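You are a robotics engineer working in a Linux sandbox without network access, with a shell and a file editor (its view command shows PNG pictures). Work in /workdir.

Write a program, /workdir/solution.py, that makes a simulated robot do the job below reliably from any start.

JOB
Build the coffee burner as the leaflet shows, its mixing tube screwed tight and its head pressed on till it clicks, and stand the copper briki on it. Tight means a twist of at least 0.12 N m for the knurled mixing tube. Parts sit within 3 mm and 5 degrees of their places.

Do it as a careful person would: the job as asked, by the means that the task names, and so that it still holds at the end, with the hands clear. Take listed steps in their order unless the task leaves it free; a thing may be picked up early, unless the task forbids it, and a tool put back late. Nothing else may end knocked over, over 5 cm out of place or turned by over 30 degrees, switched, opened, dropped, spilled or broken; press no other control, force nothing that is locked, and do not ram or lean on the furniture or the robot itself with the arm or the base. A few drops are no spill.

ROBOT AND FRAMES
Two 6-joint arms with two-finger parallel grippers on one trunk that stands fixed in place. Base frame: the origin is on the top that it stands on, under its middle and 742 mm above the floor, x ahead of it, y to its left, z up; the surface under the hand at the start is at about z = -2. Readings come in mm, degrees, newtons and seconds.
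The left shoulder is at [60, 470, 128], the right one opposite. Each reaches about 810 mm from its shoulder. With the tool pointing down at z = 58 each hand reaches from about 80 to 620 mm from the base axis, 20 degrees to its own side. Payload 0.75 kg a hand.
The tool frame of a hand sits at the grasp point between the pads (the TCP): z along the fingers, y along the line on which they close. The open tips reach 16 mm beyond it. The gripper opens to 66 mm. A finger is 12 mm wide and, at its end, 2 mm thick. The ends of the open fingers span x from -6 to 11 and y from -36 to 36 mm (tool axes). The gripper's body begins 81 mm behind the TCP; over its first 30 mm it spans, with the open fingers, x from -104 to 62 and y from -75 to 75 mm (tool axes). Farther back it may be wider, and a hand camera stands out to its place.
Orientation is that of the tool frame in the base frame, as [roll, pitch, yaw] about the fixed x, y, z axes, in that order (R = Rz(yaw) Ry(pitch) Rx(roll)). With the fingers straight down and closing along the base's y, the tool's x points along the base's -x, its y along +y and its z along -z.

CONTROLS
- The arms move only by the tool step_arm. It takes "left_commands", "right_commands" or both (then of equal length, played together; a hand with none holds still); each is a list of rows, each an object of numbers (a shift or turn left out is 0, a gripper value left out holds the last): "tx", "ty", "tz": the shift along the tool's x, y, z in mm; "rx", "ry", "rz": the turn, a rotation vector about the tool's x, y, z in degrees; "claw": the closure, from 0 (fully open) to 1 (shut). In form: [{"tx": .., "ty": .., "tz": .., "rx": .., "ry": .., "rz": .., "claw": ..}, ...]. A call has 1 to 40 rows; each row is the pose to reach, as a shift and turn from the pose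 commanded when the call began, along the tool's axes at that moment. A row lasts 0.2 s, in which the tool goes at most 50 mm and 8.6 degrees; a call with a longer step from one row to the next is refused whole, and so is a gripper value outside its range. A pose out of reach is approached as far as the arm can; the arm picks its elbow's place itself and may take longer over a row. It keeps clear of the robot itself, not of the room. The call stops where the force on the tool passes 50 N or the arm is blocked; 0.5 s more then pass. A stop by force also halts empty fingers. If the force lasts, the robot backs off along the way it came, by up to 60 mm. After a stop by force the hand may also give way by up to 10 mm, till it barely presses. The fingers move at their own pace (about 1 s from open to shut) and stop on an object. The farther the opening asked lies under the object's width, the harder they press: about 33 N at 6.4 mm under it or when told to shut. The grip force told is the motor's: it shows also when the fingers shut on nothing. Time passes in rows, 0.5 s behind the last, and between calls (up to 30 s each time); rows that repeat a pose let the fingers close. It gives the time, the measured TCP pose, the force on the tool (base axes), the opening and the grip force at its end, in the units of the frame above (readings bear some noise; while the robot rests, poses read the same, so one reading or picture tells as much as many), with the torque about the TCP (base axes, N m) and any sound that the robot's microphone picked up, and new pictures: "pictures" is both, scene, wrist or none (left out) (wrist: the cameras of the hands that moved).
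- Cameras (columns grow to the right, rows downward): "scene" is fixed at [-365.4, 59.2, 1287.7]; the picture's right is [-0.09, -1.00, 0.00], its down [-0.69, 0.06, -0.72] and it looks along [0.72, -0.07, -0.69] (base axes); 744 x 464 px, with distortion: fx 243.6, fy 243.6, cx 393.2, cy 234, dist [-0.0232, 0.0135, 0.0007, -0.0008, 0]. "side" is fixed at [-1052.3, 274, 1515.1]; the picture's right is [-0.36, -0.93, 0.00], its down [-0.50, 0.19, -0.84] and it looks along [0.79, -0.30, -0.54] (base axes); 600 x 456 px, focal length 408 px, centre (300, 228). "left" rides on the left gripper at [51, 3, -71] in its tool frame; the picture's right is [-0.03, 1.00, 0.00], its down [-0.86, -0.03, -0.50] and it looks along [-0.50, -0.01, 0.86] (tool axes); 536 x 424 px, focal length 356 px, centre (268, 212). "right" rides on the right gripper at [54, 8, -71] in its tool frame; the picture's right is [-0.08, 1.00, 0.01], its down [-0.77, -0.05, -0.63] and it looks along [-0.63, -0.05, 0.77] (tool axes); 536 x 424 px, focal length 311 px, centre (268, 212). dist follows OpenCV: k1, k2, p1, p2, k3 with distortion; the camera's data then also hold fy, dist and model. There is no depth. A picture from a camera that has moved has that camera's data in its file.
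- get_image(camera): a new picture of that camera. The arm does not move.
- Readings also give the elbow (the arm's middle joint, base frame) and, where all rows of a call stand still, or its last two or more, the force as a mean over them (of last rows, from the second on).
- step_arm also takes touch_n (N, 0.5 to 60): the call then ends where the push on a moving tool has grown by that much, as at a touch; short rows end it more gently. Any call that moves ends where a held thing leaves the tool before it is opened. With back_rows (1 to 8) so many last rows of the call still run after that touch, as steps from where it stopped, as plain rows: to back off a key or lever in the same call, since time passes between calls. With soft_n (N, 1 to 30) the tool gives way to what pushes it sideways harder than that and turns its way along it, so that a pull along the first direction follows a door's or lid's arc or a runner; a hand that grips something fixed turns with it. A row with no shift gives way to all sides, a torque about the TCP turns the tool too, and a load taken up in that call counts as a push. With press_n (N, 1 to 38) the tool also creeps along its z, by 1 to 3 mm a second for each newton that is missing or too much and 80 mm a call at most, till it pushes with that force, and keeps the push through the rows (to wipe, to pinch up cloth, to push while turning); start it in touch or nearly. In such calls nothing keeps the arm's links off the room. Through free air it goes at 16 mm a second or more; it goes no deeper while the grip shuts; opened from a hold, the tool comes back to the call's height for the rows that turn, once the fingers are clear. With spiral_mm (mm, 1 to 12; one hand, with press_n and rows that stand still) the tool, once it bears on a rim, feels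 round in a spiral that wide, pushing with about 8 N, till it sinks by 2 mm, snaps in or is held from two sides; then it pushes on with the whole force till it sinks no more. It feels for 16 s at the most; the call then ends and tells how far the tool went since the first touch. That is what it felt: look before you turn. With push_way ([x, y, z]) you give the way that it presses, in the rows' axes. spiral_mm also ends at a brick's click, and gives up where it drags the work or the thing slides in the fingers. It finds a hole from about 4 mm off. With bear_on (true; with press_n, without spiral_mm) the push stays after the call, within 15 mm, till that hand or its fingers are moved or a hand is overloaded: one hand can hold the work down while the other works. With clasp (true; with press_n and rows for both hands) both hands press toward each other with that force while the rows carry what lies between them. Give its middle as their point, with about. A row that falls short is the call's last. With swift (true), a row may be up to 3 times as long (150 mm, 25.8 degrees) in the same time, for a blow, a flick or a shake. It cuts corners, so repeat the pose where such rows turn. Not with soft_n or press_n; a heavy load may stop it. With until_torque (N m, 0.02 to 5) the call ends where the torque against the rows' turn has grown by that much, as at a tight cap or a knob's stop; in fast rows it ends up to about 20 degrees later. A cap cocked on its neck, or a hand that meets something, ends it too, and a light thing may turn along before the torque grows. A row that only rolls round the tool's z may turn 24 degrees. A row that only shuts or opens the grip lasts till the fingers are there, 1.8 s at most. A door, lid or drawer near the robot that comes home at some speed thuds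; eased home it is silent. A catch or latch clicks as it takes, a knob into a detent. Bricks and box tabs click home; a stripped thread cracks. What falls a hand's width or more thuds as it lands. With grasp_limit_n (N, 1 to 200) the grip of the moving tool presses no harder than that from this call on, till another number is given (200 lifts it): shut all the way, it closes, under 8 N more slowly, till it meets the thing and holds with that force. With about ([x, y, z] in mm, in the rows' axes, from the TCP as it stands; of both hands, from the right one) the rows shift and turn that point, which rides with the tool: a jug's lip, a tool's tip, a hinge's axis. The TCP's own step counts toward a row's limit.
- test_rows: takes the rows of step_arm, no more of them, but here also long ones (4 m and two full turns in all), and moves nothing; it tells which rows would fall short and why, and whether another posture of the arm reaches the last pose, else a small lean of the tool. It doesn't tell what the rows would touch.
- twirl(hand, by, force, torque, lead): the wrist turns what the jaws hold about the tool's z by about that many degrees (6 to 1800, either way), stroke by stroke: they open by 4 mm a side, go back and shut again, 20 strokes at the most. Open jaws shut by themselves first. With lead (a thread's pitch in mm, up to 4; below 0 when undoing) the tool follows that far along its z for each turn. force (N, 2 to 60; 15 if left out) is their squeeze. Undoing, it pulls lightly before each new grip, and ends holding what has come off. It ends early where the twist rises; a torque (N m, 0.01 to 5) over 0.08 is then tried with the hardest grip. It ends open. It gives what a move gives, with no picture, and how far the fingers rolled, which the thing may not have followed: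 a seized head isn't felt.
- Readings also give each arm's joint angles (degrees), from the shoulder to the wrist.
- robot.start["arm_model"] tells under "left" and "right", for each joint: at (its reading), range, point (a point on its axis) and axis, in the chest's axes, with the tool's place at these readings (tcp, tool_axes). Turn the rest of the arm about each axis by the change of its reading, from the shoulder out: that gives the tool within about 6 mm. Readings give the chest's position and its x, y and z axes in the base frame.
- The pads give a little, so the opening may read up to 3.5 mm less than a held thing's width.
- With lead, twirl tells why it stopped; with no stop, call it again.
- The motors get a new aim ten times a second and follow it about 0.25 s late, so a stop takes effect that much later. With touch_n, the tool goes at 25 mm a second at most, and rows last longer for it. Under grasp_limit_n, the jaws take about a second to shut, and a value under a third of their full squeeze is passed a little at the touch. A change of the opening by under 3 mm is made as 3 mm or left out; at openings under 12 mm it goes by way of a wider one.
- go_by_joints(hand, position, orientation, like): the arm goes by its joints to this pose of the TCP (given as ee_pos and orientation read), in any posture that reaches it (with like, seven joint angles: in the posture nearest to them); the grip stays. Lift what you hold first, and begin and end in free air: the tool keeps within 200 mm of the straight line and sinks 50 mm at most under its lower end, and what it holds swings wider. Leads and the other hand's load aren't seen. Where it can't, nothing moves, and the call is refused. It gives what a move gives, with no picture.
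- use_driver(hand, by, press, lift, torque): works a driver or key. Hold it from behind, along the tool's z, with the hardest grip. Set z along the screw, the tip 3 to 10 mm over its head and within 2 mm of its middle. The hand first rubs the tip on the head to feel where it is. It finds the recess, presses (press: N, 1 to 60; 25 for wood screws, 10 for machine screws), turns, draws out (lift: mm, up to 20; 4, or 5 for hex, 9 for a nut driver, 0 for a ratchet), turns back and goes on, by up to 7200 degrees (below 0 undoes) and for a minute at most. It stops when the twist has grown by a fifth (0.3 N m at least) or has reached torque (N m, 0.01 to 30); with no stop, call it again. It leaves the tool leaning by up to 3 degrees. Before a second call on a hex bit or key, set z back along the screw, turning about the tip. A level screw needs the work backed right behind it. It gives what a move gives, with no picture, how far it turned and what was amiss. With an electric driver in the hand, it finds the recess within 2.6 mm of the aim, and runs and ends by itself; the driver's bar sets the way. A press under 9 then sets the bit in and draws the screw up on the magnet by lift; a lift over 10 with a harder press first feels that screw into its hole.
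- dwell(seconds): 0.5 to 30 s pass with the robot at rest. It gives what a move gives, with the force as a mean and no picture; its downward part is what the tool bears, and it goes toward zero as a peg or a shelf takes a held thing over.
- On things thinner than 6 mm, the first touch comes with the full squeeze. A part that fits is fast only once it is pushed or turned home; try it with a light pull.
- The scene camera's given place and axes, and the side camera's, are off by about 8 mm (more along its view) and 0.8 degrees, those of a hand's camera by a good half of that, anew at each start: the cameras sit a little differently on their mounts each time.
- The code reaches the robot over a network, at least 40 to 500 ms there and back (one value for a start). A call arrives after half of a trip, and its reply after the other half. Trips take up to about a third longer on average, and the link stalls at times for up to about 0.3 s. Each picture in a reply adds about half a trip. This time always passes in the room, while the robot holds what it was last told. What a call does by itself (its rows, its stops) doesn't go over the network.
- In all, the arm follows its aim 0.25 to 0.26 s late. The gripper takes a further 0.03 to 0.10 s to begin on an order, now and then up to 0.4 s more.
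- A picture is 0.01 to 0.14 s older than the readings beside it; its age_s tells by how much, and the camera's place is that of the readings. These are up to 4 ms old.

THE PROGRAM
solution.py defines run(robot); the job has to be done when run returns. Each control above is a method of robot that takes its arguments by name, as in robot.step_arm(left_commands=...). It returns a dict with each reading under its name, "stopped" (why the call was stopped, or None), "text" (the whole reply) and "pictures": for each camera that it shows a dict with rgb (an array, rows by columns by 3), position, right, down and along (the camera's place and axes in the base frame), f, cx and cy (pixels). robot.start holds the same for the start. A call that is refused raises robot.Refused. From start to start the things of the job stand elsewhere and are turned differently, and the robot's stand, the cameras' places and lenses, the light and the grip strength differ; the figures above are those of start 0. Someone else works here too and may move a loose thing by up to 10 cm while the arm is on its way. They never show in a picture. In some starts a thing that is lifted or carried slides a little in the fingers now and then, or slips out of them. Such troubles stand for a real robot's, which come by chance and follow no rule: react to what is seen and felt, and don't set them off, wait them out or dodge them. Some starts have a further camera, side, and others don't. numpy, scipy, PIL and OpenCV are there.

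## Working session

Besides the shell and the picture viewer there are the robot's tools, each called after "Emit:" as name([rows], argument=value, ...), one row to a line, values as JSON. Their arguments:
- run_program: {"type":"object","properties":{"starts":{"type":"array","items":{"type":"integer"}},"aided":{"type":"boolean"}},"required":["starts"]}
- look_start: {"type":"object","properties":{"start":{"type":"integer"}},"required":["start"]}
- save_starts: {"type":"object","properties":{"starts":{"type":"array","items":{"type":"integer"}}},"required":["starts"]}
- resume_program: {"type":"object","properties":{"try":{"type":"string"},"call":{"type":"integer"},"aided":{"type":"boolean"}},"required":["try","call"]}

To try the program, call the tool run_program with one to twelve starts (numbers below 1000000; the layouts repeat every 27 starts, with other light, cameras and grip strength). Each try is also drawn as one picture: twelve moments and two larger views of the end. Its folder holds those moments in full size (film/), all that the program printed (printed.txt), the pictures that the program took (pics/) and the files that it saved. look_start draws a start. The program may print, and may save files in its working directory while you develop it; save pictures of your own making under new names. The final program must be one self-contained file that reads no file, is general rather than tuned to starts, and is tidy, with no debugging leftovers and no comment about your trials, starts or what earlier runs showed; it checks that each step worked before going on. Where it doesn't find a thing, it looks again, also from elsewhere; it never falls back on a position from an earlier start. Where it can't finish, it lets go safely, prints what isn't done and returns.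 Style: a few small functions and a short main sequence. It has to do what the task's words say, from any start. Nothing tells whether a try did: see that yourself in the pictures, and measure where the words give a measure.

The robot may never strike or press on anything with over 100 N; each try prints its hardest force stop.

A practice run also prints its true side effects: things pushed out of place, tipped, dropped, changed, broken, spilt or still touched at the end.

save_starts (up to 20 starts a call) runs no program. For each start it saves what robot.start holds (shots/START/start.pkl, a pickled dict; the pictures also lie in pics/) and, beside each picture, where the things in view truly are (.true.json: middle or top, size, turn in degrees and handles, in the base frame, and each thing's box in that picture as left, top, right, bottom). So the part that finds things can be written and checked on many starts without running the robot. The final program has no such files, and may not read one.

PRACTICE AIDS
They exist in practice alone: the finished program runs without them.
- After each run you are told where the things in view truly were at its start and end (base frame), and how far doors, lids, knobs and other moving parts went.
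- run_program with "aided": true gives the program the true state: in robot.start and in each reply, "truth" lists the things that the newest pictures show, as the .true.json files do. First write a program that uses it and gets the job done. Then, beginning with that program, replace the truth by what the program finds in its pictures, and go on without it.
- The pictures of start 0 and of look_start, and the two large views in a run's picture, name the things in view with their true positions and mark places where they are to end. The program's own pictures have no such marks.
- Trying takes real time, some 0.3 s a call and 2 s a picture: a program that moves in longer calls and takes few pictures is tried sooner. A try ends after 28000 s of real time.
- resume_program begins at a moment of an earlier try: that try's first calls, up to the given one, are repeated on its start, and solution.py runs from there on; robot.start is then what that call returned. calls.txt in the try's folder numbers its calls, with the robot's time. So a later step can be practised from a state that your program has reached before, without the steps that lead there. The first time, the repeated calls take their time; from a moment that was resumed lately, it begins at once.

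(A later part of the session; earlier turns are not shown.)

Emit:
run_program(starts=[1,6,8,21], aided=true)

```text
start 1: the program ran to its end; ended at 943 s after 495 calls; force stops 0; side effects: gazaki tube was turned back after it was tightened; picture: runs/016_start1/film.png
truly, at the start (base frame, mm): burner body middle [143.0, -5.0, 50.0], turned 97.0 degrees; flame cap middle [316.0, 202.0, 2.0], turned -67.0 degrees; pot rest middle [79.0, -108.0, 33.0], turned -107.0 degrees; pot rest middle [112.0, -118.0, 33.0], turned -107.0 degrees; pot rest middle [145.0, -127.0, 33.0], turned -107.0 degrees; pot rest middle [178.0, -137.0, 33.0], turned -107.0 degrees; copper briki middle [198.0, -298.0, 38.0], turned -31.0 degrees; knurled mixing tube middle [228.0, 125.0, 7.0], turned 69.0 degrees; burner head middle [2.0, 144.0, 3.0], turned 170.0 degrees; cappuccino cup middle [473.0, 552.0, 29.0], turned -58.0 degrees; ouzo glass middle [609.0, -427.0, 52.0], turned -19.0 degrees; leaflet middle [470.0, -77.0, 124.0], turned -77.0 degrees; pot rest rack middle [125.0, -136.0, 6.0], turned -107.0 degrees
truly, at the end (base frame, mm): burner body middle [143.0, -5.0, 50.0], turned 96.0 degrees; flame cap middle [143.0, -5.0, 131.0], turned -75.0 degrees; pot rest middle [109.0, -9.0, 116.0], turned -174.0 degrees; pot rest middle [147.0, -39.0, 116.0], turned -84.0 degrees; pot rest middle [177.0, -2.0, 116.0], turned 6.0 degrees; pot rest middle [140.0, 28.0, 116.0], turned 96.0 degrees; copper briki middle [138.0, 35.0, 189.0], turned 97.0 degrees; knurled mixing tube middle [143.0, -5.0, 105.0], turned 146.0 degrees; burner head middle [143.0, -5.0, 124.0], turned -120.0 degrees; cappuccino cup middle [473.0, 552.0, 29.0], turned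 -58.0 degrees
1 24.23] [-0.41 -0.07 -0.07] [-0.7, -4.5, -1.3]
   #414 sunk [ 0.26 -0.28 14.07] [-1.66  0.17 -0.05] [-1.4, -3.1, 0.4]
   #415 down [ 0.3  -0.23  3.62] [-2.82  0.41 -0.07] [-0.5, -5.8, 7.6]
   #420 look body 0.89 [-0.37  0.31  0.05] [-0.01 -0.02 -0.02]
   #420 look rest 0.83 [-0.3  -0.28  0.53] [0.35 0.67 0.09]
   seat rest [ 0.25 -0.33  0.53 -0.63  0.41  0.09]
== #420 briki cost 0.8 right lean 12 w 49.8 to [136.47  -4.24 148.05]
   #422 look briki 0.85 [-6.6   1.27  0.67] [0.06 0.02 0.14]
   grasp error [ 0.6   0.04  0.68 -0.17  0.23 -0.26]
   #428 grip 47.2 32.5
   #432 look briki 0.77 [ 0.15 -2.52  2.1 ] [-1.5  -0.33 -4.49]
   #432 look body 0.84 [-0.27 -0.41  0.1 ] [ 0.   -0.   -0.15]
   #436 over [-0.14  0.04  4.85] [ 0.02 -0.05  0.4 ] [0.2, 2.1, -0.8]
   #437 sunk [0.91 0.09 1.26] [-0.45 -0.19  0.4 ] [-0.5, -7.4, 1.5]
   #442 look body 0.79 [-0.2  -0.72 -0.13] [0.01 0.01 0.34]
   #442 look briki 0.81 [ 1.53 -1.97  1.66] [-2.38 -0.04 -0.27]
   seat briki [-2.12 -1.32  1.66  0.22  2.37 -0.27]
Mishap: the briki does not sit right
   !! #442 ['taken'] [66.0, 66.0]
== #447 briki cost 0.6 right lean 12 w 49.8 to [136.02  -5.4  148.02]
   #449 look briki 0.83 [0.02 0.41 0.22] [ 0.04 -0.06  0.04]
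   grasp error [-0.05 -0.69  0.7   0.15 -0.16  0.34]
   #455 grip 46.6 32.5
   #458 look briki 0.61 [ 1.21 -3.81  3.58] [-1.14 -1.7  -2.72]
   #458 look body 0.9 [ 0.21  0.96 -0.09] [-0.    0.   -0.24]
   #459 over [-0.12 -0.1   4.4 ] [-0.04  0.03  0.23] [0.7, 9.7, 1.7]
   #460 sunk [-0.05  0.07  1.73] [-0.22  0.07  0.21] [-0.2, -4.0, 2.3]
   #465 look body 0.8 [ 0.07 -0.28 -0.04] [-0.    0.   -0.02]
   #465 look briki 0.85 [0.65 0.2  1.9 ] [-1.8  -0.07 -2.65]
   seat briki [ 0.14 -0.67  1.9   0.11  1.8  -2.65]
Mishap: the briki does not sit right
   !! #465 ['taken'] [66.0, 65.5]
== #470 briki cost 0.7 right lean 12 w 49.8 to [136.32  -4.71 147.89]
   #472 look briki 0.84 [-0.5   0.03  0.1 ] [-0.01  0.01  0.29]
   grasp error [ 0.09  0.58 -0.13 -0.2   0.16  0.05]
   #479 grip 48.2 32.9
   #482 look briki 0.78 [ 3.05 -3.33  1.69] [-1.23 -3.13 -5.11]
   #482 look body 0.94 [-0.3  -0.15 -0.01] [0.  0.  0.1]
   #486 over [-0.23 -0.1   5.1 ] [0.48 0.04 0.53] [1.8, 8.6, 2.1]
   #487 sunk [-0.7   1.24  1.66] [0.49 0.22 0.49] [0.7, -2.0, 2.3]
   #492 look body 0.83 [ 0.11 -0.07  0.17] [ 0.01  0.   -0.09]
   #492 look briki 0.86 [-0.42  0.    1.94] [-1.89  0.02  0.62]
   seat briki [0.05 0.42 1.94 0.21 1.88 0.62]
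The burner is built and the briki is on it.
calls 495 cpu 27

start 6: the program ran to its end; ended at 280 s after 132 calls; force stops 0; side effects: none; picture: runs/016_start6/film.png
truly, at the start (base frame, mm): burner body middle [145.0, 99.0, 49.0], turned 36.0 degrees; flame cap middle [179.0, 398.0, 2.0], turned -157.0 degrees; pot rest middle [53.0, -284.0, 33.0], turned -39.0 degrees; pot rest middle [74.0, -258.0, 33.0], turned -39.0 degrees; pot rest middle [96.0, -232.0, 33.0], turned -39.0 degrees; pot rest middle [117.0, -207.0, 33.0], turned -39.0 degrees; copper briki middle [223.0, -104.0, 37.0], turned 21.0 degrees; knurled mixing tube middle [-4.0, -82.0, 7.0], turned -26.0 degrees; burner head middle [200.0, 260.0, 4.0], turned 83.0 degrees; leaflet middle [454.0, -8.0, 136.0], turned -94.0 degrees; pot rest rack middle [95.0, -254.0, 6.0], turned -39.0 degrees; ouzo glass middle [562.0, -489.0, 48.0], turned -32.0 degrees
truly, at the end (base frame, mm): burner body middle [145.0, 99.0, 49.0], turned 36.0 degrees; flame cap middle [179.0, 398.0, 2.0], turned -157.0 degrees; pot rest middle [53.0, -284.0, 33.0], turned -39.0 degrees; pot rest middle [74.0, -258.0, 33.0], turned -39.0 degrees; pot rest middle [96.0, -232.0, 33.0], turned -39.0 degrees; pot rest middle [117.0, -207.0, 33.0], turned -39.0 degrees; copper briki middle [223.0, -104.0, 37.0], turned 21.0 degrees; knurled mixing tube middle [-4.0, -82.0, 7.0], turned -26.0 degrees; burner head middle [200.0, 260.0, 4.0], turned 83.0 degrees; pot rest rack middle [95.0, -254.0, 6.0], turned -39.0 degrees
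arm would meet the robot's body; short by 6.0 mm and 0.0 degrees)", "right joints allow a turn about the tool's z of: [190.0, -50.0]"] [65.9, 65.9]
== #109 tube cost 4.4 right lean 41 w 20.5 to [145.88 101.09  85.14]
Mishap: the right arm stopped short (out of reach)
   !! #111 ["right hand out of reach, approached as far as the arm can: row 3 (row 3: the arm would meet the robot's body; short by 9.0 mm and 0.0 degrees)", "right joints allow a turn about the tool's z of: [300.0, -50.0]"] [65.9, 65.9]
== #116 tube cost 4.4 right lean 41 w 20.5 to [145.88 101.09  85.14]
Mishap: the right arm stopped short (out of reach)
   !! #118 ["right hand out of reach, approached as far as the arm can: row 3 (row 3: the arm would meet the robot's body; short by 10.0 mm and 0.0 degrees)", "right joints allow a turn about the tool's z of: [300.0, -50.0]"] [65.9, 65.9]
== #123 tube cost 4.4 right lean 41 w 20.5 to [145.88 101.09  85.14]
Mishap: the right arm stopped short (out of reach)
   !! #125 ["right hand out of reach, approached as far as the arm can: row 3 (row 3: the arm would meet the robot's body; short by 8.0 mm and 0.0 degrees)", "right joints allow a turn about the tool's z of: [300.0, -50.0]"] [65.9, 65.9]
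== #130 tube cost 4.4 right lean 41 w 20.5 to [145.88 101.09  85.14]
Mishap: the right arm stopped short (out of reach)
   !! #132 ["right hand out of reach, approached as far as the arm can: row 3 (row 3: the arm would meet the robot's body; short by 10.0 mm and 0.0 degrees)", "right joints allow a turn about the tool's z of: [300.0, -50.0]"] [65.9, 65.9]
y", line 431, in move
    reply = self.rows(steps + steps[-1:], **options)
  File "solution.py", line 405, in rows
    raise Trouble(f"the {self.hand} arm stopped short ({reply['stopped'] or 'out of reach'})")
<run_path>.Trouble: the right arm stopped short (out of reach)

During handling of the above exception, another exception occurred:

Traceback (most recent call last):
  File "solution.py", line 1168, in run
    job(R)
    ~~~^^^
  File "solution.py", line 1046, in job
    while steps and persist(bench, steps[0][1]):
                    ~~~~~~~^^^^^^^^^^^^^^^^^^^^
  File "solution.py", line 1033, in persist
    mishap(bench, attempt)  # DEBUG
    ~~~~~~^^^^^^^^^^^^^^^^
  File "solution.py", line 1128, in mishap
    if R.mishaps > MAX_MISHAPS: raise RuntimeError('too many mishaps')
                                ^^^^^^^^^^^^^^^^^^^^^^^^^^^^^^^^^^^^^^
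RuntimeError: too many mishaps

calls 132 cpu 13

start 8: the program ran to its end; ended at 589 s after 370 calls; force stops 0; side effects: none; picture: runs/016_start8/film.png
truly, at the start (base frame, mm): burner body middle [283.0, -116.0, 49.0], turned 99.0 degrees; flame cap middle [261.0, 44.0, -2.0], turned -53.0 degrees; pot rest middle [27.0, -153.0, 31.0], turned -109.0 degrees; pot rest middle [62.0, -165.0, 31.0], turned -109.0 degrees; pot rest middle [97.0, -178.0, 31.0], turned -109.0 degrees; pot rest middle [132.0, -190.0, 31.0], turned -109.0 degrees; copper briki middle [269.0, -389.0, 36.0], turned -57.0 degrees; knurled mixing tube middle [176.0, 179.0, 2.0], turned 34.0 degrees; burner head middle [119.0, -38.0, -1.0], turned -97.0 degrees; cappuccino cup middle [529.0, 506.0, 24.0], turned -56.0 degrees; wine jug middle [447.0, 794.0, 53.0], turned -33.0 degrees; pot rest rack middle [74.0, -186.0, 2.0], turned -109.0 degrees; leaflet middle [494.0, -45.0, 130.0], turned -80.0 degrees
truly, at the end (base frame, mm): burner body middle [284.0, -116.0, 49.0], turned 98.0 degrees; flame cap middle [261.0, 44.0, -2.0], turned -53.0 degrees; pot rest middle [27.0, -153.0, 31.0], turned -109.0 degrees; pot rest middle [62.0, -165.0, 31.0], turned -109.0 degrees; pot rest middle [97.0, -178.0, 31.0], turned -109.0 degrees; pot rest middle [132.0, -190.0, 31.0], turned -109.0 degrees; copper briki middle [269.0, -389.0, 36.0], turned -57.0 degrees; knurled mixing tube middle [284.0, -116.0, 111.0], turned -4.0 degrees; burner head middle [284.0, -117.0, 139.0], turned -126.0 degrees; pot rest rack middle [74.0, -186.0, 2.0], turned -109.0 degrees; leaflet middle [494.0, -45.0, 130.0], turned -80.0 degrees; cappuccino cup middle [529.0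, 506.0, 24.0], turned -56.0 degrees
0.03 -0.  ]
   #175 look body 0.78 [-0.02 -0.01  0.  ] [-0.01  0.01  0.  ]
   #175 look tube 0.61 [ 0.   -0.17  0.34] [-4.7  -0.22  0.11]
   seat tube [-0.16  0.02  0.34  0.48  4.68  0.1 ]
== #175 head cost 0.7 right lean 0 w 43.8 to [ 283.6  -117.76  118.16]
   #177 look head 0.7 [-1.4  -2.97  1.  ] [ 0.08  0.01 -0.  ]
   grasp error [ 0.46  0.09  0.78  0.07 -0.04  0.16]
   #184 grip 42.5 32.3
   #187 look head 0.36 [0.78 0.91 0.16] [0.24 0.1  0.08]
Mishap: the head is not seen where it should be
   !! #187 ['taken'] [65.6, 42.5]
   truth {'burner head[284.0, -117.0, 139.0]': (-126.0, 5)}
== #226 head cost inf left lean 0 w 43.8 to [ 283.6  -117.76  118.16]
Mishap: no grasp brings the head to its seat
   !! #226 ['taken'] [65.6, 66.0]
   truth {'burner head[284.0, -117.0, 139.0]': (-126.0, 5)}
== #262 head cost inf left lean 0 w 43.8 to [ 283.6  -117.76  118.16]
Mishap: no grasp brings the head to its seat
   !! #262 ['taken'] [65.6, 66.0]
   truth {'burner head[284.0, -117.0, 139.0]': (-126.0, 5)}
== #298 head cost inf left lean 0 w 43.8 to [ 283.6  -117.76  118.16]
Mishap: no grasp brings the head to its seat
   !! #298 ['taken'] [65.6, 66.0]
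   truth {'burner head[284.0, -117.0, 139.0]': (-126.0, 5)}
== #334 head cost inf left lean 0 w 43.8 to [ 283.6  -117.76  118.16]
Mishap: no grasp brings the head to its seat
   !! #334 ['taken'] [65.6, 66.0]
   truth {'burner head[284.0, -117.0, 139.0]': (-126.0, 5)}
== #370 head cost inf left lean 0 w 43.8 to [ 283.6  -117.76  118.16]
Mishap: no grasp brings the head to its seat
   !! #370 ['taken'] [65.6, 66.0]
mount(b, b.head, up(124 * b.size))),
                                    ~~~~~^^^^^^^^^^^^^^^^^^^^^^^^^^^^^
  File "solution.py", line 948, in mount
    raise Trouble(f'no grasp brings the {thing.kind} to its seat')
<run_path>.Trouble: no grasp brings the head to its seat

During handling of the above exception, another exception occurred:

Traceback (most recent call last):
  File "solution.py", line 1168, in run
    job(R)
    ~~~^^^
  File "solution.py", line 1046, in job
    while steps and persist(bench, steps[0][1]):
                    ~~~~~~~^^^^^^^^^^^^^^^^^^^^
  File "solution.py", line 1033, in persist
    mishap(bench, attempt)  # DEBUG
    ~~~~~~^^^^^^^^^^^^^^^^
  File "solution.py", line 1128, in mishap
    if R.mishaps > MAX_MISHAPS: raise RuntimeError('too many mishaps')
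                                ^^^^^^^^^^^^^^^^^^^^^^^^^^^^^^^^^^^^^^
RuntimeError: too many mishaps

calls 370 cpu 43

start 21: the program ran to its end; ended at 974 s after 497 calls; force stops 0; side effects: none; picture: runs/016_start21/film.png
truly, at the start (base frame, mm): burner body middle [159.0, 9.0, 51.0], turned -82.0 degrees; flame cap middle [260.0, 188.0, 2.0], turned -73.0 degrees; pot rest middle [226.0, -288.0, 34.0], turned -118.0 degrees; pot rest middle [257.0, -304.0, 34.0], turned -118.0 degrees; pot rest middle [288.0, -321.0, 34.0], turned -118.0 degrees; pot rest middle [319.0, -337.0, 34.0], turned -118.0 degrees; copper briki middle [96.0, -149.0, 39.0], turned -164.0 degrees; knurled mixing tube middle [9.0, 80.0, 7.0], turned 156.0 degrees; burner head middle [89.0, 259.0, 4.0], turned 117.0 degrees; cappuccino cup middle [550.0, 586.0, 31.0], turned -49.0 degrees; pot rest rack middle [266.0, -325.0, 7.0], turned -118.0 degrees; leaflet middle [497.0, 132.0, 134.0], turned -78.0 degrees; wine jug middle [464.0, 876.0, 54.0], turned -34.0 degrees
truly, at the end (base frame, mm): burner body middle [157.0, 12.0, 51.0], turned -83.0 degrees; flame cap middle [157.0, 11.0, 133.0], turned -95.0 degrees; pot rest middle [226.0, -289.0, 34.0], turned -119.0 degrees; pot rest middle [256.0, -306.0, 34.0], turned -119.0 degrees; pot rest middle [287.0, -323.0, 34.0], turned -118.0 degrees; pot rest middle [152.0, 46.0, 119.0], turned 97.0 degrees; copper briki middle [96.0, -149.0, 39.0], turned -164.0 degrees; knurled mixing tube middle [157.0, 12.0, 105.0], turned 47.0 degrees; burner head middle [157.0, 12.0, 125.0], turned 112.0 degrees; pot rest rack middle [265.0, -326.0, 7.0], turned -119.0 degrees; cappuccino cup middle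 [550.0, 586.0, 31.0], turned -49.0 degrees
#419 look body 0.84 [-0.38  0.58 -0.02] [-0.02  0.    0.02]
   #419 look cap 0.94 [-0.1  -0.63 -2.32] [ 0.52 -0.05  0.02]
   seat cap [ 0.62 -0.2  -2.32  0.12  0.51  0.02]
== #419 rest cost 1.8 right lean 12 w 41.5 to [144.77  57.02  82.25]
   #423 look rest 0.88 [-5.21 -1.37 -1.63] [0.02 0.23 0.4 ]
   grasp error [-0.37  0.95  0.21 -0.26 -0.23 -0.01]
   #429 grip 40.7 32.7
   #433 look rest 0.55 [ 2.29 -0.2  -2.86] [-0.29  0.15  0.48]
   #433 look body 0.83 [ 0.32 -0.35  0.78] [-0.03  0.18  0.21]
   #436 over [-0.33  0.48 26.28] [ 0.06 -0.04 -0.28] [0.1, 4.3, 0.8]
   #437 sunk [-0.4   0.54 20.31] [-0.28 -0.02 -0.15] [0.1, 0.0, 2.5]
   #438 wiggle [-0.5   1.49 15.9 ] [-0.54  0.08 -0.12] [-0.1, -9.1, -3.0]
   #439 down [-0.04  2.06  8.3 ] [-1.16  0.03 -0.08] [-0.7, -8.6, 3.1]
   #444 look body 0.85 [-0.4   2.24 -0.2 ] [-0.02  0.13 -0.76]
   #444 look rest 0.78 [-0.33  0.48  0.65] [ 0.32 -2.29  0.09]
   seat rest [ 0.52  0.27  0.65 -2.31 -0.03  0.09]
== #444 rest cost 2.1 right lean 0 w 41.5 to [200.27  16.85  82.78]
   #447 look rest 0.94 [-5.6  -1.77 -1.9 ] [-0.11  0.34  0.21]
   grasp error [-0.27  0.51 -0.42 -0.61 -0.28  0.02]
   #456 grip 40.7 32.7
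Mishap: the right arm stopped short (stopped in row 6 (right hand): the held thing left the tool; the commanded pose is now the measured one)
   !! #457 ["right joints allow a turn about the tool's z of: [110.0, -230.0]", 'stopped in row 6 (right hand): the held thing left the tool; the commanded pose is now the measured one'] [66.0, 0.0]
   truth {'pot rest[226.0, -289.0, 34.0]': (-119.0, 0), 'pot rest[256.0, -306.0, 34.0]': (-119.0, 0), 'pot rest[287.0, -323.0, 34.0]': (-118.0, 0), 'pot rest[152.0, 46.0, 119.0]': (97.0, 3), 'pot rest rack[265.0, -326.0, 7.0]': (-119.0, 0)}
Traceback (most recent call last):
  File "solution.py", line 1168, in run
    job(R)
    ~~~^^^
  File "solution.py", line 1046, in job
    while steps and persist(bench, steps[0][1]):
                    ~~~~~~~^^^^^^^^^^^^^^^^^^^^
  File "solution.py", line 1028, in persist
    find_lost(bench)
    ~~~~~~~~~^^^^^^^
  File "solution.py", line 711, in find_lost
    locate(bench, [pic for arm in bench.arms if not arm.held for pic in survey(bench, arm)])
    ~~~~~~^^^^^^^^^^^^^^^^^^^^^^^^^^^^^^^^^^^^^^^^^^^^^^^^^^^^^^^^^^^^^^^^^^^^^^^^^^^^^^^^^^
  File "solution.py", line 1135, in locate
    if 'rest' in kinds: raise RuntimeError('rest lost')
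                        ^^^^^^^^^^^^^^^^^^^^^^^^^^^^^^^
RuntimeError: rest lost

calls 497 cpu 32
```

```bash
cd /workdir && head -75 runs/016_start1/printed.txt | cut -c1-230; echo; head -150 runs/016_start21/printed.txt | cut -c1-230
```

```text
cal [[-1.5, 0.3, -0.3, 3.1, 0.5, 1.2, 0.1, 0.1, 0.0], [0.8, 0.2, -0.2, -1.9, 1.6, -1.1, -0.2, 0.1, -0.0]] 0.958 [136.8  -5.1  -3.5] [3.8 3.5 1.9 4.5 2.1 2.  2.8 2.8 2.  1.4 3.4 1.6 5.2 1.5 2.6 4.4]
== #91 tube cost 4.0 left lean 49 w 21.1 to [136.81  -5.1   87.26]
   #93 look tube 0.81 [-4.02  0.81  0.88] [-0.3   0.12 -0.55]
   grasp error [ 0.55  0.86  0.24 -0.22  0.04 -0.26]
   #100 grip 19.7 32.9
   #104 look tube 0.67 [-0.51 -0.01 -3.04] [ 0.52 -0.53  0.21]
   #104 look body 0.79 [ 0.75  1.04 -0.77] [ 0.09  0.01 -0.13]
   #108 over [ 0.09 -0.21  9.76] [-0.09  0.17 -0.37] [1.3, -4.9, -0.7]
   #109 sunk [-0.56  0.06 -0.65] [ 1.02  0.85 -0.05] [-3.3, 4.6, 0.2]
   #110 down [-0.43  0.51 -0.76] [ 1.1   0.93 -0.08] [-3.6, 6.6, 3.5]
   #115 look body 0.82 [0.21 0.89 0.04] [ 0.09  0.05 -0.45]
   #115 look tube 0.7 [-0.7  -0.13 -1.37] [ 0.07  0.28 -0.03]
   seat tube [-0.71 -0.06 -1.37  0.09  0.27 -0.03]
== #115 tighten right 31
   #120 look body 0.78 [-1.36 -1.45  0.77] [-0.04 -0.06  0.21]
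   grasp error [ 0.38  0.06 -0.36 -0.16  0.01  0.16]
   #125 grip 19.8 32.2
      stroke 0.101 0.15 29 [-0.2, -0.3, 14.3] 19.2
   #168 look body 0.8 [ 0.27 -0.25  0.12] [-0.02 -0.06 -0.21]
   grasp error [-0.17  0.57  0.77 -0.26 -0.14 -0.03]
   #176 grip 19.7 32.3
      stroke 0.106 0.15 28 [0.0, 0.2, 15.1] 19.8
   #226 look body 0.81 [-0.02  0.1   0.01] [ 0.01 -0.03  0.2 ]
   grasp error [ 0.01 -0.74  0.96  0.18 -0.18 -0.19]
   #234 grip 19.6 32.8
      tight 18 [0.13, 0.11, 0.13, 0.11, 0.14, 0.14] [0.12, 0.15] [-0.1, -0.1, 18.8]
      tight 26 [0.17, 0.15, 0.16, 0.22, 0.23, 0.27] [0.12, 0.15] [-0.3, -1.7, 19.3]
      tight 34 [0.47, 0.52, 0.56, 0.55, 0.6, 0.63] [0.12, 0.15] [0.6, 1.8, 36.2]
   #265 look body 0.83 [ 0.03 -0.07 -0.46] [-0.05 -0.03 -0.05]
   #265 look body 0.83 [ 0.02 -0.04 -0.  ] [-0.03 -0.01  0.01]
   #265 look tube 0.71 [ 0.68  0.19 -0.87] [ 0.96 -3.67 -0.08]
   seat tube [ 0.11 -0.7  -0.88 -3.75 -0.57 -0.08]
== #265 head cost 0.7 left lean 0 w 40.6 to [136.44  -4.99 114.94]
   #270 look head 0.79 [-4.78  1.67 -0.12] [ 0.04 -0.07 -0.84]
   grasp error [ 0.1   0.18  0.55 -0.05  0.19 -0.  ]
   #275 grip 39.2 32.3
   #279 look head 0.73 [-0.04 -0.2  -0.17] [-0.41 -0.08  0.12]
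   #279 look body 0.81 [0.11 1.75 0.17] [ 0.05  0.04 -0.04]
   #286 over [-0.07  0.48 10.58] [ 0.32  0.12 -0.01] [-0.9, 5.5, -1.9]
   #287 sunk [ 0.21 -0.42  7.04] [ 0.47  0.15 -0.08] [-0.1, 3.9, 7.1]
      press 8 [0.7, -1.8, 8.1] [137.25  -7.21 140.51]
      press 14 [-0.3, -2.5, 14.9] [137.24  -7.23 139.  ]
      press 20 [-1.0, 2.5, 16.3] [137.18  -6.89 133.47]
   #291 heard: snap
      press 27 [0.3, -4.2, 10.6] [136.79  -3.08 108.58]
   #292 down [ -0.44   5.13 -24.37] [ 4.38  0.7  -0.1 ] [-1.3, 8.0, 4.6]
   #297 look body 0.83 [ 0.6  -0.8   0.07] [-0.08 -0.02 -0.15]
   #297 look head 0.69 [ 0.05 -0.61  1.03] [-0.52 -0.69 -0.02]
   seat head [ 0.61 -0.01  1.03  0.64 -0.59 -0.02]
== #297 cap cost 1.2 left lean 0 w 41.8 to [137.17  -3.99 123.8 ]
   #300 look cap 0.92 [-3.42 -0.29 -0.71] [-0.04 -0.    0.12]
   grasp error [-0.2   0.5   0.02  0.11 -0.1  -0.08]
   #305 grip 40.4 33.4
   #308 look cap 0.91 [ 0.    0.04 -0.49] [-0.25  0.06  0.  ]
   #308 look body 0.81 [ 0.02  0.13 -0.22] [-0.    0.01  0.04]
   #311 over [ 0.42 -0.12  9.45] [0.13 0.02 0.04] [-0.7, 0.2, -1.3]
   #312 sunk [0.04 0.2  2.45] [1.25 0.29 0.03] [-3.0, 7.8, 1.5]
   #313 down [0.02 0.15 2.46] [1.37 0.32 0.04] [-1.9, 7.6, 3.9]
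   #318 look body 0.85 [-0.16 -0.12  0.03] [-0.01  0.02 -0.  ]
   #318 look cap 0.93 [ 0.38 -0.01  0.88] [-0.53 -0.22 -0.01]
   seat cap [-0.05  0.38  0.88  0.3  -0.48 -0.01]
== #318 rest cost 3.2 right lean 0 w 40.7 to [132.27  43.69  82.16]
   #322 look rest 0.93 [-6.2   1.08 -0.42] [-0.03  0.01  0.2 ]
   grasp error [-0.67  0.63 -0.15 -0.42 -0.23  0.04]
   #330 grip 39.9 32.8
   #336 look rest 0.88 [-0.55  0.86  0.79] [0.85 0.8  0.31]
   #336 look body 0.84 [-0.93 -0.45 -0.24] [0.   0.04 0.04]
   #345 over [-0.26  0.4  22.82] [-0.01  0.1  -0.11] [1.2, 10.6, 2.6]
   #346 sunk [ 0.25 -1.29 19.16] [-0.72  0.08 -0.13] [0.2, -2.4, 0.1]
   #347 wiggle [-0.06 -0.58 17.5 ] [-0.79 -0.   -0.05] [0.3, 4.8, 2.1]
   #348 down [-0.5  -0.7   2.52] [-2.24  0.29  0.02] [-1.2, -5.2, -0.3]
   #353 look body 0.85 [ 0.28 -0.62 -0.09] [-0.    0.02  0.01]
   #353 look rest 0.76 [0.3  0.39 1.05] [ 0.41 -0.31  0.02]
   seat rest [ 0.35 -0.34  1.05 -0.35 -0.38  0.02]
== #353 rest cost 2.1 right lean 0 w 40.7 to [88.98 -9.94 81.79]

cal [[-0.6, 0.3, -0.5, 0.7, 1.2, -3.8, 0.1, 0.1, -0.0], [0.9, 0.4, 0.4, -2.4, 0.8, -0.6, -0.2, 0.1, -0.0]] 0.976 [152.8   8.   -4.8] [2.7 3.9 5.1 3.5 5.7 2.5 1.6 3.1 2.2 2.5 3.9 2.6 3.3 2.9 3.6 1.5]
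== #94 tube cost 10.5 left lean 90 w 39.0 to [290.24  33.09   5.97]
   #98 look tube 0.49 [-4.8   0.9  -0.54] [0.01 0.02 0.07]
   grasp error [-0.45  1.11  0.5  -0.12 -0.11  0.46]
   #103 grip 38.4 32.8
   #107 look tube 0.72 [ 0.46 -0.01 -0.04] [-0.08  0.28 -0.38]
   #108 over [-0.39 -0.48  4.84] [-0.27 -0.05 -0.26] [1.1, -0.4, 1.8]
   #109 sunk [-0.24  0.22  0.07] [ 0.39  0.35 -0.27] [-3.7, 5.8, 7.0]
== #113 tube cost 3.7 left lean 49 w 21.5 to [152.78   8.05  87.78]
   #115 look tube 0.54 [-3.24  0.3   0.27] [ 0.02 -0.   -0.32]
   grasp error [ 0.59 -0.3   0.03 -0.27  0.04 -0.02]
   #121 grip 20.0 33.7
   #125 look tube 0.67 [ 0.29  0.01 -1.75] [ 0.14 -0.59  0.04]
   #125 look body 0.83 [-0.02  1.22 -0.79] [ 0.15  0.01 -0.05]
   #129 over [0.05 0.11 9.85] [ 0.04 -0.33 -0.13] [-1.9, 2.0, -1.4]
   #130 sunk [-0.06  0.28 -0.91] [ 1.09  0.33 -0.22] [-3.7, 6.4, 0.4]
   #131 down [-0.52 -0.22 -1.4 ] [ 0.79  0.49 -0.42] [-2.3, 5.7, 3.6]
   #136 look body 0.84 [ 0.27 -0.12 -0.09] [ 0.13  0.1  -0.03]
   #136 look tube 0.64 [-1.55 -0.34 -0.5 ] [-0.28  1.94  0.  ]
   seat tube [-1.58 -0.13 -0.5  -0.    1.96 -0.01]
== #136 tighten left 31
   #138 look body 0.78 [0.27 0.01 0.62] [-0.04 -0.23  0.16]
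   grasp error [ 0.28 -0.67  0.64  0.12  0.17  0.04]
   #149 grip 20.5 33.5
      stroke 0.082 0.11 30 [-1.2, -0.5, 16.3] 20.2
   #187 look body 0.77 [ 0.31 -0.19  0.01] [-0.06 -0.1  -0.12]
   grasp error [-0.42  0.22  0.37  0.01 -0.08  0.01]
   #193 grip 20.0 32.8
      stroke 0.086 0.13 29 [-0.9, 0.7, 16.0] 20.0
   #232 look body 0.78 [-0.38 -0.01 -0.3 ] [-0.04 -0.05 -0.11]
   grasp error [ 0.17 -0.23  0.36 -0.14  0.31  0.11]
   #238 grip 20.0 33.5
      stroke 0.088 0.14 29 [0.7, -1.0, 16.9] 20.0
   #277 look body 0.77 [ 0.08 -0.33 -0.01] [ 0.02 -0.02 -0.02]
   grasp error [-0.13  0.49 -0.21 -0.23  0.02 -0.01]
   #286 grip 20.2 33.1
      tight 18 [0.21, 0.19, 0.18, 0.22, 0.19, 0.22] [0.08, 0.11, 0.07, 0.1, 0.1, 0.11, 0.14, 0.17] [-0.4, -0.9, 18.8]
      tight 26 [0.17, 0.21, 0.25, 0.33, 0.28, 0.3] [0.08, 0.11, 0.07, 0.1, 0.1, 0.11, 0.14, 0.17] [-0.4, -3.0, 26.2]
   #323 look body 0.8 [-1.01 -0.02  0.15] [-0.07  0.05 -0.02]
   #323 look body 0.8 [-0.02 -0.04 -0.  ] [-0.03  0.02 -0.  ]
   #323 look tube 0.6 [ 0.5  -1.45 -1.21] [-1.22 -0.45 -0.01]
   seat tube [ 1.5   0.29 -1.21  0.27 -1.27 -0.  ]
== #323 head cost 0.7 left lean 0 w 41.4 to [151.78   8.4  115.86]
   #325 look head 0.67 [-3.59 -1.27  0.56] [-0.07 -0.05 -0.  ]
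   grasp error [ 0.42 -0.14  0.16  0.04 -0.05 -0.05]
   #330 grip 38.9 32.8
   #333 look head 0.69 [ 0.03 -0.75 -2.72] [-0.71 -0.09  0.09]
   #333 look body 0.82 [ 0.06 -0.09 -0.07] [-0.   -0.04 -0.04]
   #337 over [-0.17 -0.49 10.64] [ 0.04  0.05 -0.04] [1.0, -2.6, -0.5]
   #338 sunk [ 0.07 -1.04  5.76] [ 0.47  0.16 -0.01] [-1.0, 3.4, 4.3]
      press 8 [0.0, -3.6, 12.0] [152.31   4.71 141.81]
      press 14 [0.3, -2.5, 17.5] [152.3    4.75 141.25]
      press 20 [-0.1, -3.6, 21.4] [152.35   4.89 139.52]
   #342 heard: snap
      press 27 [-0.5, 0.5, 24.6] [152.35   5.09 135.39]
   #343 down [ 0.2  -0.63 -1.02] [ 1.18  0.28 -0.  ] [-0.2, 0.9, 9.5]
   #348 look body 0.83 [ 0.02 -0.14  0.07] [ 0.   -0.   -0.04]
   #348 look head 0.64 [ 0.06 -1.11 -1.63] [-0.76  0.02 -0.05]
   seat head [ 1.11 -0.11 -1.63 -0.12 -0.75 -0.05]
== #348 cap cost 1.0 left lean 0 w 42.6 to [151.72   8.16 124.64]
   #350 look cap 0.96 [-3.4  -1.61 -1.3 ] [-0.02 -0.03  0.04]
   grasp error [-0.41  0.54  0.94 -0.24 -0.18  0.  ]
   #356 grip 41.2 32.4
Mishap: the left arm stopped short (stopped in row 9 (left hand): the held thing left the tool; the commanded pose is now the measured one)
   !! #357 ["left joints allow a turn about the tool's z of: [170.0, -180.0]", 'stopped in row 9 (left hand): the held thing left the tool; the commanded pose is now the measured one'] [0.0, 66.0]
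   truth {'flame cap[258.0, 184.0, 2.0]': (-71.0, 0), 'cappuccino cup[550.0, 586.0, 31.0]': (-49.0, 0)}
== #396 cap cost 1.0 left lean 0 w 42.6 to [151.72   8.16 124.64]
   #399 look cap 0.96 [-4.15 -1.83 -1.29] [-0.03 -0.03 -0.24]
   grasp error [ 0.72  0.34  0.55  0.08 -0.26 -0.26]
   #407 grip 40.9 32.8
   #410 look cap 0.94 [-0.05  0.86 -0.  ] [-0.24 -0.27  0.  ]
   #410 look body 0.81 [-0.08 -0.16 -0.12] [ 0.01 -0.01 -0.02]
   #412 over [-0.3  -0.15 10.3 ] [-0.04 -0.2  -0.15] [-0.1, -1.8, -0.9]
   #413 sunk [-0.21 -0.05  0.49] [ 1.08  0.01 -0.15] [-0.5, 5.3, 1.1]
   #414 down [-0.17 -0.26  0.61] [ 1.06  0.   -0.15] [0.3, 2.8, 0.3]
   #419 look body 0.84 [-0.38  0.58 -0.02] [-0.02  0.    0.02]
   #419 look cap 0.94 [-0.1  -0.63 -2.32] [ 0.52 -0.05  0.02]
   seat cap [ 0.62 -0.2  -2.32  0.12  0.51  0.02]
== #419 rest cost 1.8 right lean 12 w 41.5 to [144.77  57.02  82.25]
   #423 look rest 0.88 [-5.21 -1.37 -1.63] [0.02 0.23 0.4 ]
   grasp error [-0.37  0.95  0.21 -0.26 -0.23 -0.01]
   #429 grip 40.7 32.7
   #433 look rest 0.55 [ 2.29 -0.2  -2.86] [-0.29  0.15  0.48]
   #433 look body 0.83 [ 0.32 -0.35  0.78] [-0.03  0.18  0.21]
   #436 over [-0.33  0.48 26.28] [ 0.06 -0.04 -0.28] [0.1, 4.3, 0.8]
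   #437 sunk [-0.4   0.54 20.31] [-0.28 -0.02 -0.15] [0.1, 0.0, 2.5]
   #438 wiggle [-0.5   1.49 15.9 ] [-0.54  0.08 -0.12] [-0.1, -9.1, -3.0]
   #439 down [-0.04  2.06  8.3 ] [-1.16  0.03 -0.08] [-0.7, -8.6, 3.1]
   #444 look body 0.85 [-0.4   2.24 -0.2 ] [-0.02  0.13 -0.76]
   #444 look rest 0.78 [-0.33  0.48  0.65] [ 0.32 -2.29  0.09]
   seat rest [ 0.52  0.27  0.65 -2.31 -0.03  0.09]
== #444 rest cost 2.1 right lean 0 w 41.5 to [200.27  16.85  82.78]
   #447 look rest 0.94 [-5.6  -1.77 -1.9 ] [-0.11  0.34  0.21]
   grasp error [-0.27  0.51 -0.42 -0.61 -0.28  0.02]
   #456 grip 40.7 32.7
Mishap: the right arm stopped short (stopped in row 6 (right hand): the held thing left the tool; the commanded pose is now the measured one)
   !! #457 ["right joints allow a turn about the tool's z of: [110.0, -230.0]", 'stopped in row 6 (right hand): the held thing left the tool; the commanded pose is now the measured one'] [66.0, 0.0]
   truth {'pot rest[226.0, -289.0, 34.0]': (-119.0, 0), 'pot rest[256.0, -306.0, 34.0]': (-119.0, 0), 'pot rest[287.0, -323.0, 34.0]': (-118.0, 0), 'pot rest[152.0, 46.0, 119.0]': (97.0, 3), 'pot rest rack[265.0, -326.0, 7.0]': (-
Traceback (most recent call last):
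  File "solution.py", line 1168, in run
    job(R)
    ~~~^^^
  File "solution.py", line 1046, in job
    while steps and persist(bench, steps[0][1]):
                    ~~~~~~~^^^^^^^^^^^^^^^^^^^^
  File "solution.py", line 1028, in persist
    find_lost(bench)
    ~~~~~~~~~^^^^^^^
  File "solution.py", line 711, in find_lost
    locate(bench, [pic for arm in bench.arms if not arm.held for pic in survey(bench, arm)])
    ~~~~~~^^^^^^^^^^^^^^^^^^^^^^^^^^^^^^^^^^^^^^^^^^^^^^^^^^^^^^^^^^^^^^^^^^^^^^^^^^^^^^^^^^
  File "solution.py", line 1135, in locate
    if 'rest' in kinds: raise RuntimeError('rest lost')
                        ^^^^^^^^^^^^^^^^^^^^^^^^^^^^^^^
RuntimeError: rest lost

calls 497 cpu 32
```

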